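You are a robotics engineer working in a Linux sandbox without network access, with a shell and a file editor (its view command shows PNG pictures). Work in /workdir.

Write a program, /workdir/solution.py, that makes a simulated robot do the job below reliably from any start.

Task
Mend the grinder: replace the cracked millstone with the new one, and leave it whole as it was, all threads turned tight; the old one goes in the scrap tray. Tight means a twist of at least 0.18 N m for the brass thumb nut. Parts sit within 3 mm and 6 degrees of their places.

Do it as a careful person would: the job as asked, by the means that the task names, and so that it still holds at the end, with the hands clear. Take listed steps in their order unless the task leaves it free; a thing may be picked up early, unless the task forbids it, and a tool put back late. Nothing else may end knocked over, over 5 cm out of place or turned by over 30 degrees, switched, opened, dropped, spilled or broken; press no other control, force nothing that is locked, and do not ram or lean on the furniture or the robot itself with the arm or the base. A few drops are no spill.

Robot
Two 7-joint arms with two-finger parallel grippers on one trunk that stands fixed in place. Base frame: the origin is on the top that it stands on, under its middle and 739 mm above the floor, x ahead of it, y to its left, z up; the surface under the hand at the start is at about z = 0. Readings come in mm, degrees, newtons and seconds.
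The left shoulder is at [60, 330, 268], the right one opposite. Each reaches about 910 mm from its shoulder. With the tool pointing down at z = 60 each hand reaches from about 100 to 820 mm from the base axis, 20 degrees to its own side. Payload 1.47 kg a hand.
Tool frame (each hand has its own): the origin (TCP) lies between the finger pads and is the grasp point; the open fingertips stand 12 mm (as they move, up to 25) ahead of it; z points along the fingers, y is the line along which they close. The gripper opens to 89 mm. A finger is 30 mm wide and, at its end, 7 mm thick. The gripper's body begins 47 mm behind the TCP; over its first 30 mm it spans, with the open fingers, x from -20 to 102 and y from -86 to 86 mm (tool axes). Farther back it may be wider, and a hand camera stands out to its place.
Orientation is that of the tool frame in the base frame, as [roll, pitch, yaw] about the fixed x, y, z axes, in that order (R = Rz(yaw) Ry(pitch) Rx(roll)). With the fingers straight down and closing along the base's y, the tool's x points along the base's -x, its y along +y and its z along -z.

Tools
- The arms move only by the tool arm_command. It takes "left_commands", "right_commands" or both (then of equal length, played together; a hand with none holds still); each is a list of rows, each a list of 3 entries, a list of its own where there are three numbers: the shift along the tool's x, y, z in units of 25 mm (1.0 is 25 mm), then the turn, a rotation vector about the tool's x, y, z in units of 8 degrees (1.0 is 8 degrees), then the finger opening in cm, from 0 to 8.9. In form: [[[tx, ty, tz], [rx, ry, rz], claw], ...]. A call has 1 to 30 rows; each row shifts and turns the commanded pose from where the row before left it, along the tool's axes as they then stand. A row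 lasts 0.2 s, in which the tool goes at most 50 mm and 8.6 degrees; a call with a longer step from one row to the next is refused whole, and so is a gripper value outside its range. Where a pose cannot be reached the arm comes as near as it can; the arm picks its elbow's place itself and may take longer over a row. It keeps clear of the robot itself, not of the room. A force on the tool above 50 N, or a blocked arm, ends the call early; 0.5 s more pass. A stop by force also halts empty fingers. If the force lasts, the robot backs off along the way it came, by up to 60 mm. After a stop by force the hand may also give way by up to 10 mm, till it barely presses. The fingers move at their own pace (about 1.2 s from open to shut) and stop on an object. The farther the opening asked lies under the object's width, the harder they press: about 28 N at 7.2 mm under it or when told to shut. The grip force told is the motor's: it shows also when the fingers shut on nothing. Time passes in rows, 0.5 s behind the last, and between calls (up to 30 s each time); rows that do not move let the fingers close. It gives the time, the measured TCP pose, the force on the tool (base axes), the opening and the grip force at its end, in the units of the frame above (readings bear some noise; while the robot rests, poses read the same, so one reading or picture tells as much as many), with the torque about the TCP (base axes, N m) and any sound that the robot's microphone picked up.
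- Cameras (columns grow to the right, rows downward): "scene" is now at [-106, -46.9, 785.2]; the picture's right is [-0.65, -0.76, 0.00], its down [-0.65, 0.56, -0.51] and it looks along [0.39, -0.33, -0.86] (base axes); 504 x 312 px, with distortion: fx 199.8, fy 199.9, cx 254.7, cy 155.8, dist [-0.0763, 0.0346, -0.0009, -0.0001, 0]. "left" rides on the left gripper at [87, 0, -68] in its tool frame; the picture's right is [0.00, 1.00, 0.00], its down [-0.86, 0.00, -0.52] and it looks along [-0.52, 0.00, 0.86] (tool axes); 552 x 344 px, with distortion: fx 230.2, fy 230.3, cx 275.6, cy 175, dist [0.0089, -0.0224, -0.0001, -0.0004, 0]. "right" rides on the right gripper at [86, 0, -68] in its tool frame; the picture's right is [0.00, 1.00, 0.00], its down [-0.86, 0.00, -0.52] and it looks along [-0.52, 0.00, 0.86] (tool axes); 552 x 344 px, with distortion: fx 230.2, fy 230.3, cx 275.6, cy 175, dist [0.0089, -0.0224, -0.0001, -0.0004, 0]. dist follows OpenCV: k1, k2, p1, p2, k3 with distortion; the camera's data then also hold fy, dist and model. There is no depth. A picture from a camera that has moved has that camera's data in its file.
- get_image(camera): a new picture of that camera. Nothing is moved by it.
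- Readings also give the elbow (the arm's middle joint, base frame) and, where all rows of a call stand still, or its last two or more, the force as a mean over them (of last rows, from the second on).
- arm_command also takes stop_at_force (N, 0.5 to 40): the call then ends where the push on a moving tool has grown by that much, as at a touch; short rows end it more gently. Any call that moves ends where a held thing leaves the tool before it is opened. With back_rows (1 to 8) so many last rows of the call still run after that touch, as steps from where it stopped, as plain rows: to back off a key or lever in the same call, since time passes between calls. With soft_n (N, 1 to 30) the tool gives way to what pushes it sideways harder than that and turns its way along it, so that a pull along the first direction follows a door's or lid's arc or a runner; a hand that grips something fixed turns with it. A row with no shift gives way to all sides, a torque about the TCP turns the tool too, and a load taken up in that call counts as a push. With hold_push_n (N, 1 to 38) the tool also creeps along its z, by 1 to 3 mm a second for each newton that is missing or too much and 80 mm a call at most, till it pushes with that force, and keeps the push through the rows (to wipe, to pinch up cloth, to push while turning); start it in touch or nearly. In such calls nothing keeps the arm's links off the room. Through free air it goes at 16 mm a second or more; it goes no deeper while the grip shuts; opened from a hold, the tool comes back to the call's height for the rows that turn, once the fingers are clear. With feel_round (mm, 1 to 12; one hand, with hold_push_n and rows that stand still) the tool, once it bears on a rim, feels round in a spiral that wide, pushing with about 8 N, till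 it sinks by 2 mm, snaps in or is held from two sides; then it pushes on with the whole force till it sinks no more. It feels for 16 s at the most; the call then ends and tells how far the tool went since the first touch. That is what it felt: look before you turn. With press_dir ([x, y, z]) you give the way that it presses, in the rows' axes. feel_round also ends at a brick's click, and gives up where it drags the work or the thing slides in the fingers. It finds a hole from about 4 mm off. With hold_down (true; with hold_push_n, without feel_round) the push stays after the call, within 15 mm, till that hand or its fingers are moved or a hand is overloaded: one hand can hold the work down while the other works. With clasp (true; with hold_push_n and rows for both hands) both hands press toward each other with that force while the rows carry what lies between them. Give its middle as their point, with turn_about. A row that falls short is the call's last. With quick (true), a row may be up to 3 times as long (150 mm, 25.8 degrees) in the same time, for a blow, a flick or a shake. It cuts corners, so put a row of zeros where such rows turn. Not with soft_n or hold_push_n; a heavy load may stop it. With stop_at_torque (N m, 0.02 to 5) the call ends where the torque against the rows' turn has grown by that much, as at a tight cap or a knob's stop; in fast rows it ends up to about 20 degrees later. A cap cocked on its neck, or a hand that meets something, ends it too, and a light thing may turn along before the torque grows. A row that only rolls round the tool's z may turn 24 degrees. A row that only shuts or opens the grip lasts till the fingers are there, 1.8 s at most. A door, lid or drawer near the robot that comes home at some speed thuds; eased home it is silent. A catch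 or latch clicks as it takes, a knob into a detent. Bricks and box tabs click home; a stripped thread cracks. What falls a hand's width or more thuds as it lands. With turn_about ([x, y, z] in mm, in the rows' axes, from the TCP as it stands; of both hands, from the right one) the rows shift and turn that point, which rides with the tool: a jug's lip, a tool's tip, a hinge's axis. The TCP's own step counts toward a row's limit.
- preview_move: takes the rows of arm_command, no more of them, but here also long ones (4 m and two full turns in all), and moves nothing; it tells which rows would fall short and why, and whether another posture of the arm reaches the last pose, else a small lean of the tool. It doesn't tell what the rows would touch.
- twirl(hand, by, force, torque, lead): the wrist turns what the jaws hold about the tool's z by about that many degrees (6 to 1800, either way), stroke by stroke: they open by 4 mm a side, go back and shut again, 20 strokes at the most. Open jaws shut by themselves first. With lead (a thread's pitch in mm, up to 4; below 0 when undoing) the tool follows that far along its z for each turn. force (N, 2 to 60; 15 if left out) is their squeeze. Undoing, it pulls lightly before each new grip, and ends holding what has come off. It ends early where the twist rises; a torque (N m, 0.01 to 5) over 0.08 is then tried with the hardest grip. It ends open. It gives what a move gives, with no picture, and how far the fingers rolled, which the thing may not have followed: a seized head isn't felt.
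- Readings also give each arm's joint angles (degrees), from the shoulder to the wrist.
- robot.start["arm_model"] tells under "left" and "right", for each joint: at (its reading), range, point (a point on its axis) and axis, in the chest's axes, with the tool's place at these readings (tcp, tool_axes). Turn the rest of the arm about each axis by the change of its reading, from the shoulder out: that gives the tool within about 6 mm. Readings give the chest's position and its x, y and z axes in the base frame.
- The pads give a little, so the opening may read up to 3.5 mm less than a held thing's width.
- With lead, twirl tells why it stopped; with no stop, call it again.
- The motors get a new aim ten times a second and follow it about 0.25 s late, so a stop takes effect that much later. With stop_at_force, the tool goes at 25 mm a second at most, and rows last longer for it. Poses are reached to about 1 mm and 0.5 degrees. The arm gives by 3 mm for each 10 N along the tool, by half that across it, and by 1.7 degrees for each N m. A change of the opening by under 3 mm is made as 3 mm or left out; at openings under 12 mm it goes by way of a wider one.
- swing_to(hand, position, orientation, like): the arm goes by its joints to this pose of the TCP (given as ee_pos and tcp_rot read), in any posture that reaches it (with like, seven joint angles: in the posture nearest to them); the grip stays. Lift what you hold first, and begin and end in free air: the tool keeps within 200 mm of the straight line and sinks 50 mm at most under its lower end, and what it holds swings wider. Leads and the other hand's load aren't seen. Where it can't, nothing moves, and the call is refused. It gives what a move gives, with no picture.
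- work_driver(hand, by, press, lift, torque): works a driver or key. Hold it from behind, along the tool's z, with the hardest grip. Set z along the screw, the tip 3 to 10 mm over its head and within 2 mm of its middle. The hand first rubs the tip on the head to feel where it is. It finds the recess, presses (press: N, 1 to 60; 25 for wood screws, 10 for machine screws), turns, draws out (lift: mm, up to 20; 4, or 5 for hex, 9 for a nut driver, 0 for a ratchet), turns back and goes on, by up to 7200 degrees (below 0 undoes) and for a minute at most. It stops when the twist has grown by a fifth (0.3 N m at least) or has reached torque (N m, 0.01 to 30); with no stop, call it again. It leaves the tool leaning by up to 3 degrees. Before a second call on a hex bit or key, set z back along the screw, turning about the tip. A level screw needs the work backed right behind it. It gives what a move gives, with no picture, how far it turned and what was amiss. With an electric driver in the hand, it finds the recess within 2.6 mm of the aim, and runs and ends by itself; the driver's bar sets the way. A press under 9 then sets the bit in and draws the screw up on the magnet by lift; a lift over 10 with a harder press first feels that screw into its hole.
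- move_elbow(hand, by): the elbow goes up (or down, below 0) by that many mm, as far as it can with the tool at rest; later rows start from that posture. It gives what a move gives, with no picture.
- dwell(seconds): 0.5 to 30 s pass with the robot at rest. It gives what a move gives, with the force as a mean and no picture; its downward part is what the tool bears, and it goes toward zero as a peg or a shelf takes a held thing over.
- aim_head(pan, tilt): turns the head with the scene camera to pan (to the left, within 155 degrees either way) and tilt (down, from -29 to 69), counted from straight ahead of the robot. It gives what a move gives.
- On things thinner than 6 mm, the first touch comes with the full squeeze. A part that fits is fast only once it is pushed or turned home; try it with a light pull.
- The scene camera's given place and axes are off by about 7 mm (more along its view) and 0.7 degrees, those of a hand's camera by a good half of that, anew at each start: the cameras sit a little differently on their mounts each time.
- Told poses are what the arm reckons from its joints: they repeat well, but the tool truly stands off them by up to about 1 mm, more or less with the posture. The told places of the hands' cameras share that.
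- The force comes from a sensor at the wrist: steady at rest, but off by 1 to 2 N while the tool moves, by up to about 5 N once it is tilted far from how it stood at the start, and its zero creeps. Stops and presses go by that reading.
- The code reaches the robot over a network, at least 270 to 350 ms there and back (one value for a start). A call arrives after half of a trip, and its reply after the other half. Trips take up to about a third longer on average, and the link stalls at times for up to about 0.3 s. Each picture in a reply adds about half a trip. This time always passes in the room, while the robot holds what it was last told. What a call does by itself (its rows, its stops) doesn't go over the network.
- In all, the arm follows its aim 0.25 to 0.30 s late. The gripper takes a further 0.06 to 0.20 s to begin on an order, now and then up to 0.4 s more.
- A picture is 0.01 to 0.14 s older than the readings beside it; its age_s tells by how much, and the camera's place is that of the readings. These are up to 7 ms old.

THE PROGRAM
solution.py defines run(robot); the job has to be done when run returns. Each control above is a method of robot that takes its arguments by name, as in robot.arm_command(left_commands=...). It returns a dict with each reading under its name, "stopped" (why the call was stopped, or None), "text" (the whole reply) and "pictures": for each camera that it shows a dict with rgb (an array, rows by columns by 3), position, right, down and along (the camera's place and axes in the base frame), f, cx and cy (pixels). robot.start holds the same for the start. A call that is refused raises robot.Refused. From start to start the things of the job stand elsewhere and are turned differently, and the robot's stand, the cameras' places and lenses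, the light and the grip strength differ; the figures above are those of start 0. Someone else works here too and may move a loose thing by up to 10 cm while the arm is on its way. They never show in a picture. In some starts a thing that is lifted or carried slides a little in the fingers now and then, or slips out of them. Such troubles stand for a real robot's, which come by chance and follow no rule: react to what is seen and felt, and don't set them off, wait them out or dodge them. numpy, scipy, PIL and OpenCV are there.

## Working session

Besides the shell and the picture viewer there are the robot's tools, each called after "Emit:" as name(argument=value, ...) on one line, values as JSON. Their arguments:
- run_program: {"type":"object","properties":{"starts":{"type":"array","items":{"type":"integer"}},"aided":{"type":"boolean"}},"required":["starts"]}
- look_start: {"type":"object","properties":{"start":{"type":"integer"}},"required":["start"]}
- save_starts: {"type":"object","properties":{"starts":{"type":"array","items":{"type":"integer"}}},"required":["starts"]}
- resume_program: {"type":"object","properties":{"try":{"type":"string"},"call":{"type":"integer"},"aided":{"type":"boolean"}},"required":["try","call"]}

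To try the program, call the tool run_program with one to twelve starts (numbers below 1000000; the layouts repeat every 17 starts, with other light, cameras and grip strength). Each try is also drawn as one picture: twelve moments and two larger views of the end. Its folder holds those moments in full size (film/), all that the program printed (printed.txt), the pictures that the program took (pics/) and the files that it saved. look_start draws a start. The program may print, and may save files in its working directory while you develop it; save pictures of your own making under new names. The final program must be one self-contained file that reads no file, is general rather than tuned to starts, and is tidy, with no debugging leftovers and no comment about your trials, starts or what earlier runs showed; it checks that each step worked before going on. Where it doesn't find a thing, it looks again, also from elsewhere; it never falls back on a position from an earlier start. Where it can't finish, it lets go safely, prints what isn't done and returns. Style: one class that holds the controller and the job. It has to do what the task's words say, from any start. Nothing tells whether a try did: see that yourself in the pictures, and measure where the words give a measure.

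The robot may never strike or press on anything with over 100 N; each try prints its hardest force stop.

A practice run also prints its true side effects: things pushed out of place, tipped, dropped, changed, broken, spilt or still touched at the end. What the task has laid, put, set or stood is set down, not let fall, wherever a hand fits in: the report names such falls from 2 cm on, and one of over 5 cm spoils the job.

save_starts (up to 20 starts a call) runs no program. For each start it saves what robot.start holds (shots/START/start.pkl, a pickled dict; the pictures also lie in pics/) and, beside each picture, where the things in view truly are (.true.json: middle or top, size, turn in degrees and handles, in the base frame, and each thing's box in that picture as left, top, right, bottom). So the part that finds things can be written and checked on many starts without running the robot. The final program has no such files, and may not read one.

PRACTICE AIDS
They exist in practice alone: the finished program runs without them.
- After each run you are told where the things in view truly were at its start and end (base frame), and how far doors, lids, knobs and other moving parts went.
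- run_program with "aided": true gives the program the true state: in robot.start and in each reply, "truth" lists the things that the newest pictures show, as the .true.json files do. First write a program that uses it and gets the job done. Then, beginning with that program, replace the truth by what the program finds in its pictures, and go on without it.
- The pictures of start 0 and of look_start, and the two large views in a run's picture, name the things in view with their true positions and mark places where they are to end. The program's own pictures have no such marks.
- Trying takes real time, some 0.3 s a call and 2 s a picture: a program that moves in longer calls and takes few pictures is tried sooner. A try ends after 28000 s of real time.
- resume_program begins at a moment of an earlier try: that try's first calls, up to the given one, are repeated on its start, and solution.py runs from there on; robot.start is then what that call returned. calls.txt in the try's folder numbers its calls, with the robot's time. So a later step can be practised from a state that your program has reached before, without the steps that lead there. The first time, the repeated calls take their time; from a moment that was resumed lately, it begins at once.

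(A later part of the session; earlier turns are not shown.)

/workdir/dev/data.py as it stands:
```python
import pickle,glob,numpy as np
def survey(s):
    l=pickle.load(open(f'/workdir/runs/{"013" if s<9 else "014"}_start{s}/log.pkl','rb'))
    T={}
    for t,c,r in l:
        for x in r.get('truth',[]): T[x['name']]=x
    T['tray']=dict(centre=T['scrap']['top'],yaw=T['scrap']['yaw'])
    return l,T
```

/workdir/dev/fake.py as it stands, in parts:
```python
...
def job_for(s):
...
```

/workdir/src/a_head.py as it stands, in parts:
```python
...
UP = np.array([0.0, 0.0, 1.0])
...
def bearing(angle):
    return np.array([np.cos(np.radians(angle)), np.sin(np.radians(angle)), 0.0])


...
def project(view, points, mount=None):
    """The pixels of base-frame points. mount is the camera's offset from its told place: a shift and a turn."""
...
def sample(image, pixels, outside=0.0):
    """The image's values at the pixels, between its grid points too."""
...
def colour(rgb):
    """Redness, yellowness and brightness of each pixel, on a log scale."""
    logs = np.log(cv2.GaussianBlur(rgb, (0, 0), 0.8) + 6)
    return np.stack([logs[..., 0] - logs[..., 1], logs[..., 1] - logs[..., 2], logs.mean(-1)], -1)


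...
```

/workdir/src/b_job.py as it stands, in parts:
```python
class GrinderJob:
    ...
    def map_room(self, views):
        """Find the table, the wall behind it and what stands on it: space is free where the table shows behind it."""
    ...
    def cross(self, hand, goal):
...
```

View /workdir/view/b.png

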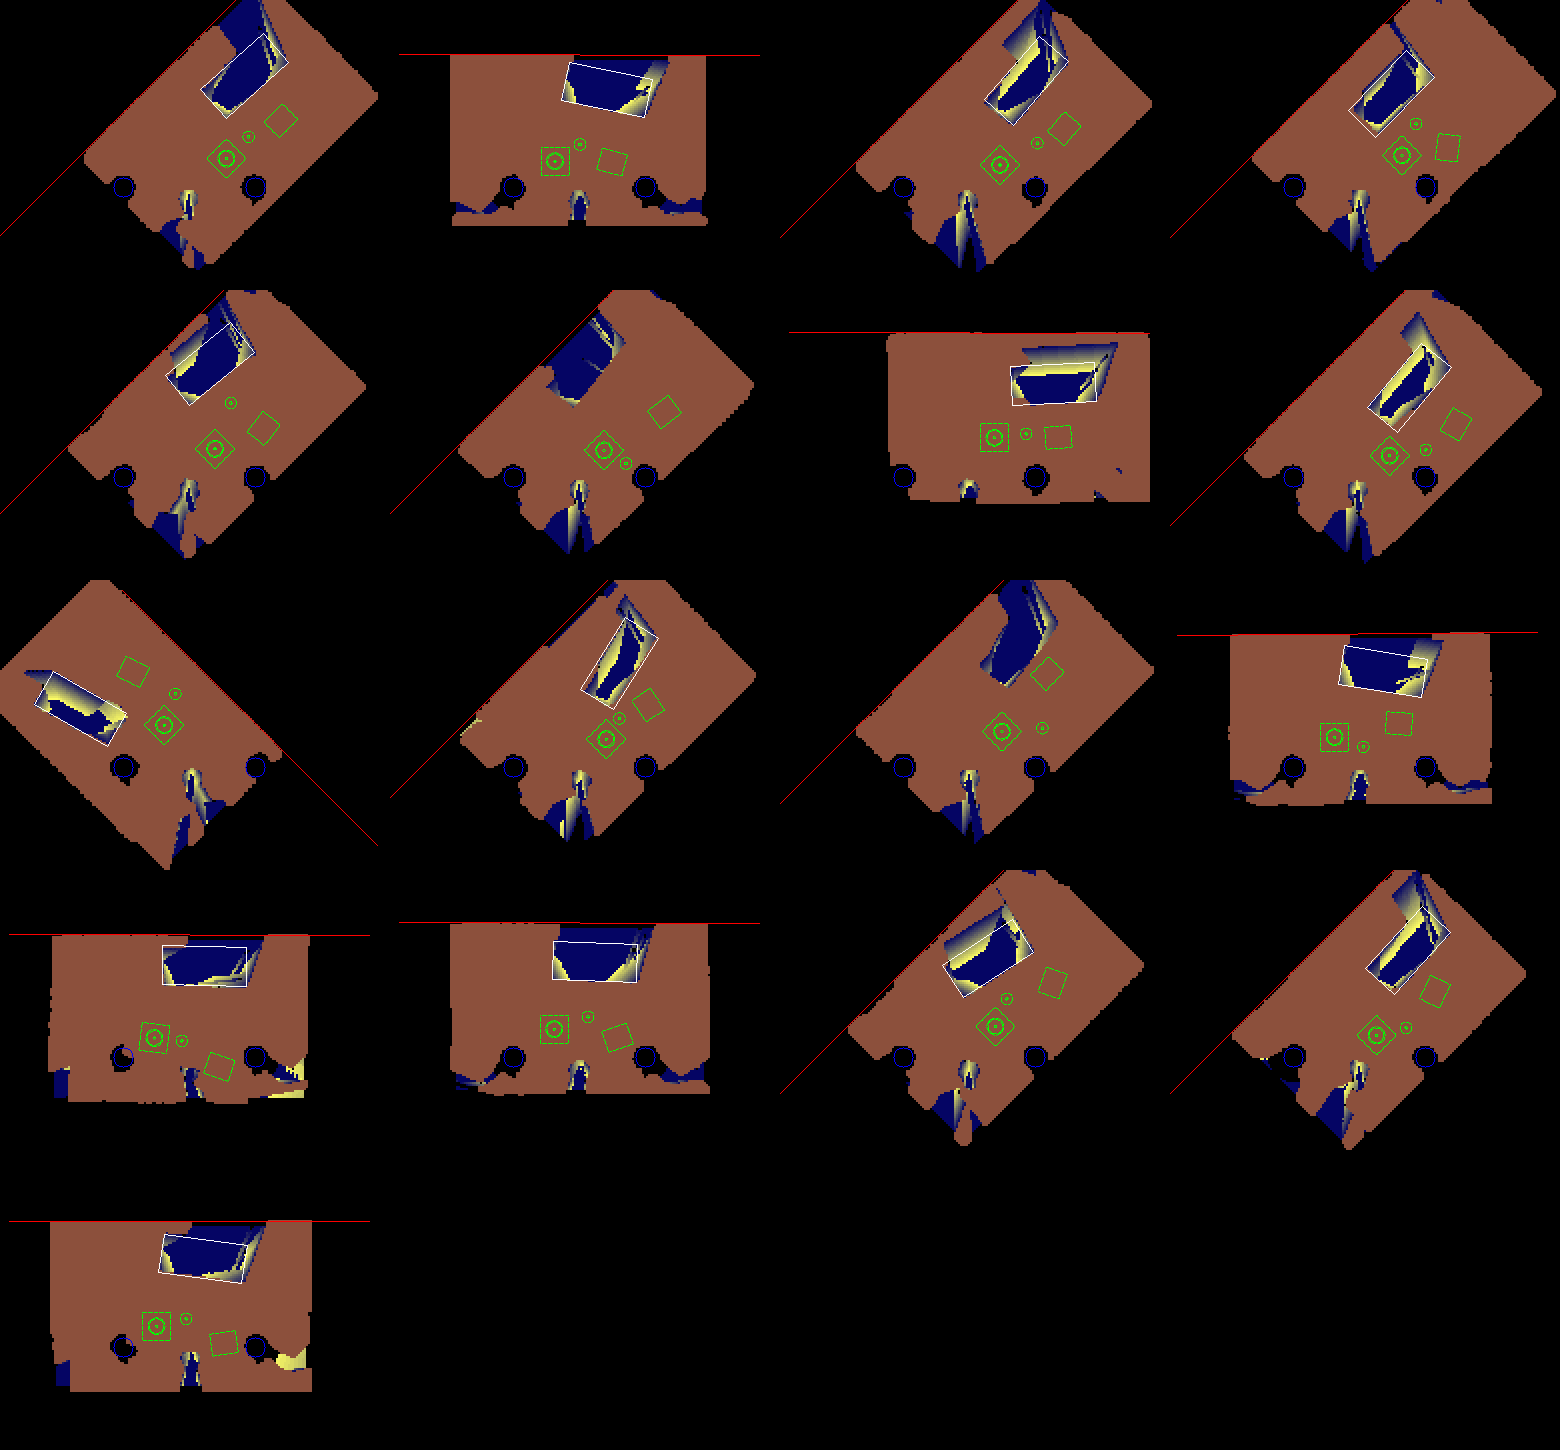

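```bash
cd /workdir/dev; cat > t5.py <<'E'
from fake import *
for s in range(17):
    j,V,T=job_for(s); vs=V['survey']; j.map_room(vs)
    middle,size,angle=cv2.minAreaRect(j.room.cells[...,:2][j.room.table].astype(np.float32))
    n=bearing(T['grinder base']['yaw']+90); t=np.cross(UP,n); out=[]
    for sg in (1,-1):
        r=[]
        for d in (22,120):
            P=np.r_[middle,0]+sg*n*(min(size)/2+d)+np.linspace(-.45,.45,40)[:,None]*max(size)*t
            b=np.concatenate([sample(np.ascontiguousarray(colour(v.rgb)[...,2])-j.table_colour[c][2],project(v,P),np.nan) for v,c in zip(vs,('left','right','scene'))])
            r.append(np.nanpercentile(b,[50,75]).round(2).tolist())
        out.append(r)
    print(s,np.round(size),out)
E
python t5.py
```

```text
0 [ 849. 1294.] [[[0.38, 0.64], [0.72, 0.83]], [[1.03, 1.11], [1.07, 1.23]]]
1 [1280.  850.] [[[0.58, 0.76], [0.74, 0.83]], [[0.88, 0.93], [0.91, 0.96]]]
2 [ 849. 1301.] [[[0.48, 0.6], [0.76, 0.83]], [[0.99, 1.17], [1.0, 1.08]]]
3 [ 863. 1322.] [[[0.48, 0.58], [0.73, 0.82]], [[0.96, 1.07], [0.94, 1.07]]]
4 [ 849. 1287.] [[[0.55, 0.81], [0.71, 0.77]], [[0.97, 1.05], [0.95, 1.05]]]
5 [ 856. 1287.] [[[0.64, 0.91], [0.68, 0.82]], [[0.95, 0.99], [0.93, 1.0]]]
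6 [1310.  850.] [[[0.35, 0.53], [0.71, 0.76]], [[0.93, 0.99], [0.97, 1.01]]]
7 [ 849. 1301.] [[[0.37, 0.54], [0.78, 0.88]], [[1.0, 1.07], [0.99, 1.08]]]
8 [1294.  863.] [[[0.61, 0.8], [0.74, 0.86]], [[0.96, 1.0], [1.32, 1.38]]]
9 [ 870. 1294.] [[[0.68, 0.8], [0.76, 0.83]], [[0.98, 1.04], [0.98, 1.05]]]
10 [ 856. 1287.] [[[0.42, 0.53], [0.7, 0.76]], [[0.94, 1.01], [0.93, 0.98]]]
11 [ 854. 1313.] [[[0.32, 0.55], [0.74, 0.8]], [[0.87, 0.92], [0.91, 0.94]]]
12 [1300.  840.] [[[0.4, 0.8], [0.69, 0.79]], [[1.1, 1.17], [1.07, 1.18]]]
13 [1290.  860.] [[[0.43, 0.54], [0.69, 0.77]], [[0.89, 1.02], [0.87, 1.04]]]
14 [ 841. 1294.] [[[0.52, 0.73], [0.68, 0.78]], [[0.97, 1.05], [0.98, 1.07]]]
15 [ 849. 1273.] [[[0.5, 0.59], [0.78, 0.85]], [[1.0, 1.08], [0.99, 1.06]]]
16 [ 850. 1300.] [[[0.48, 0.66], [0.71, 0.81]], [[0.86, 1.08], [0.97, 1.13]]]
```

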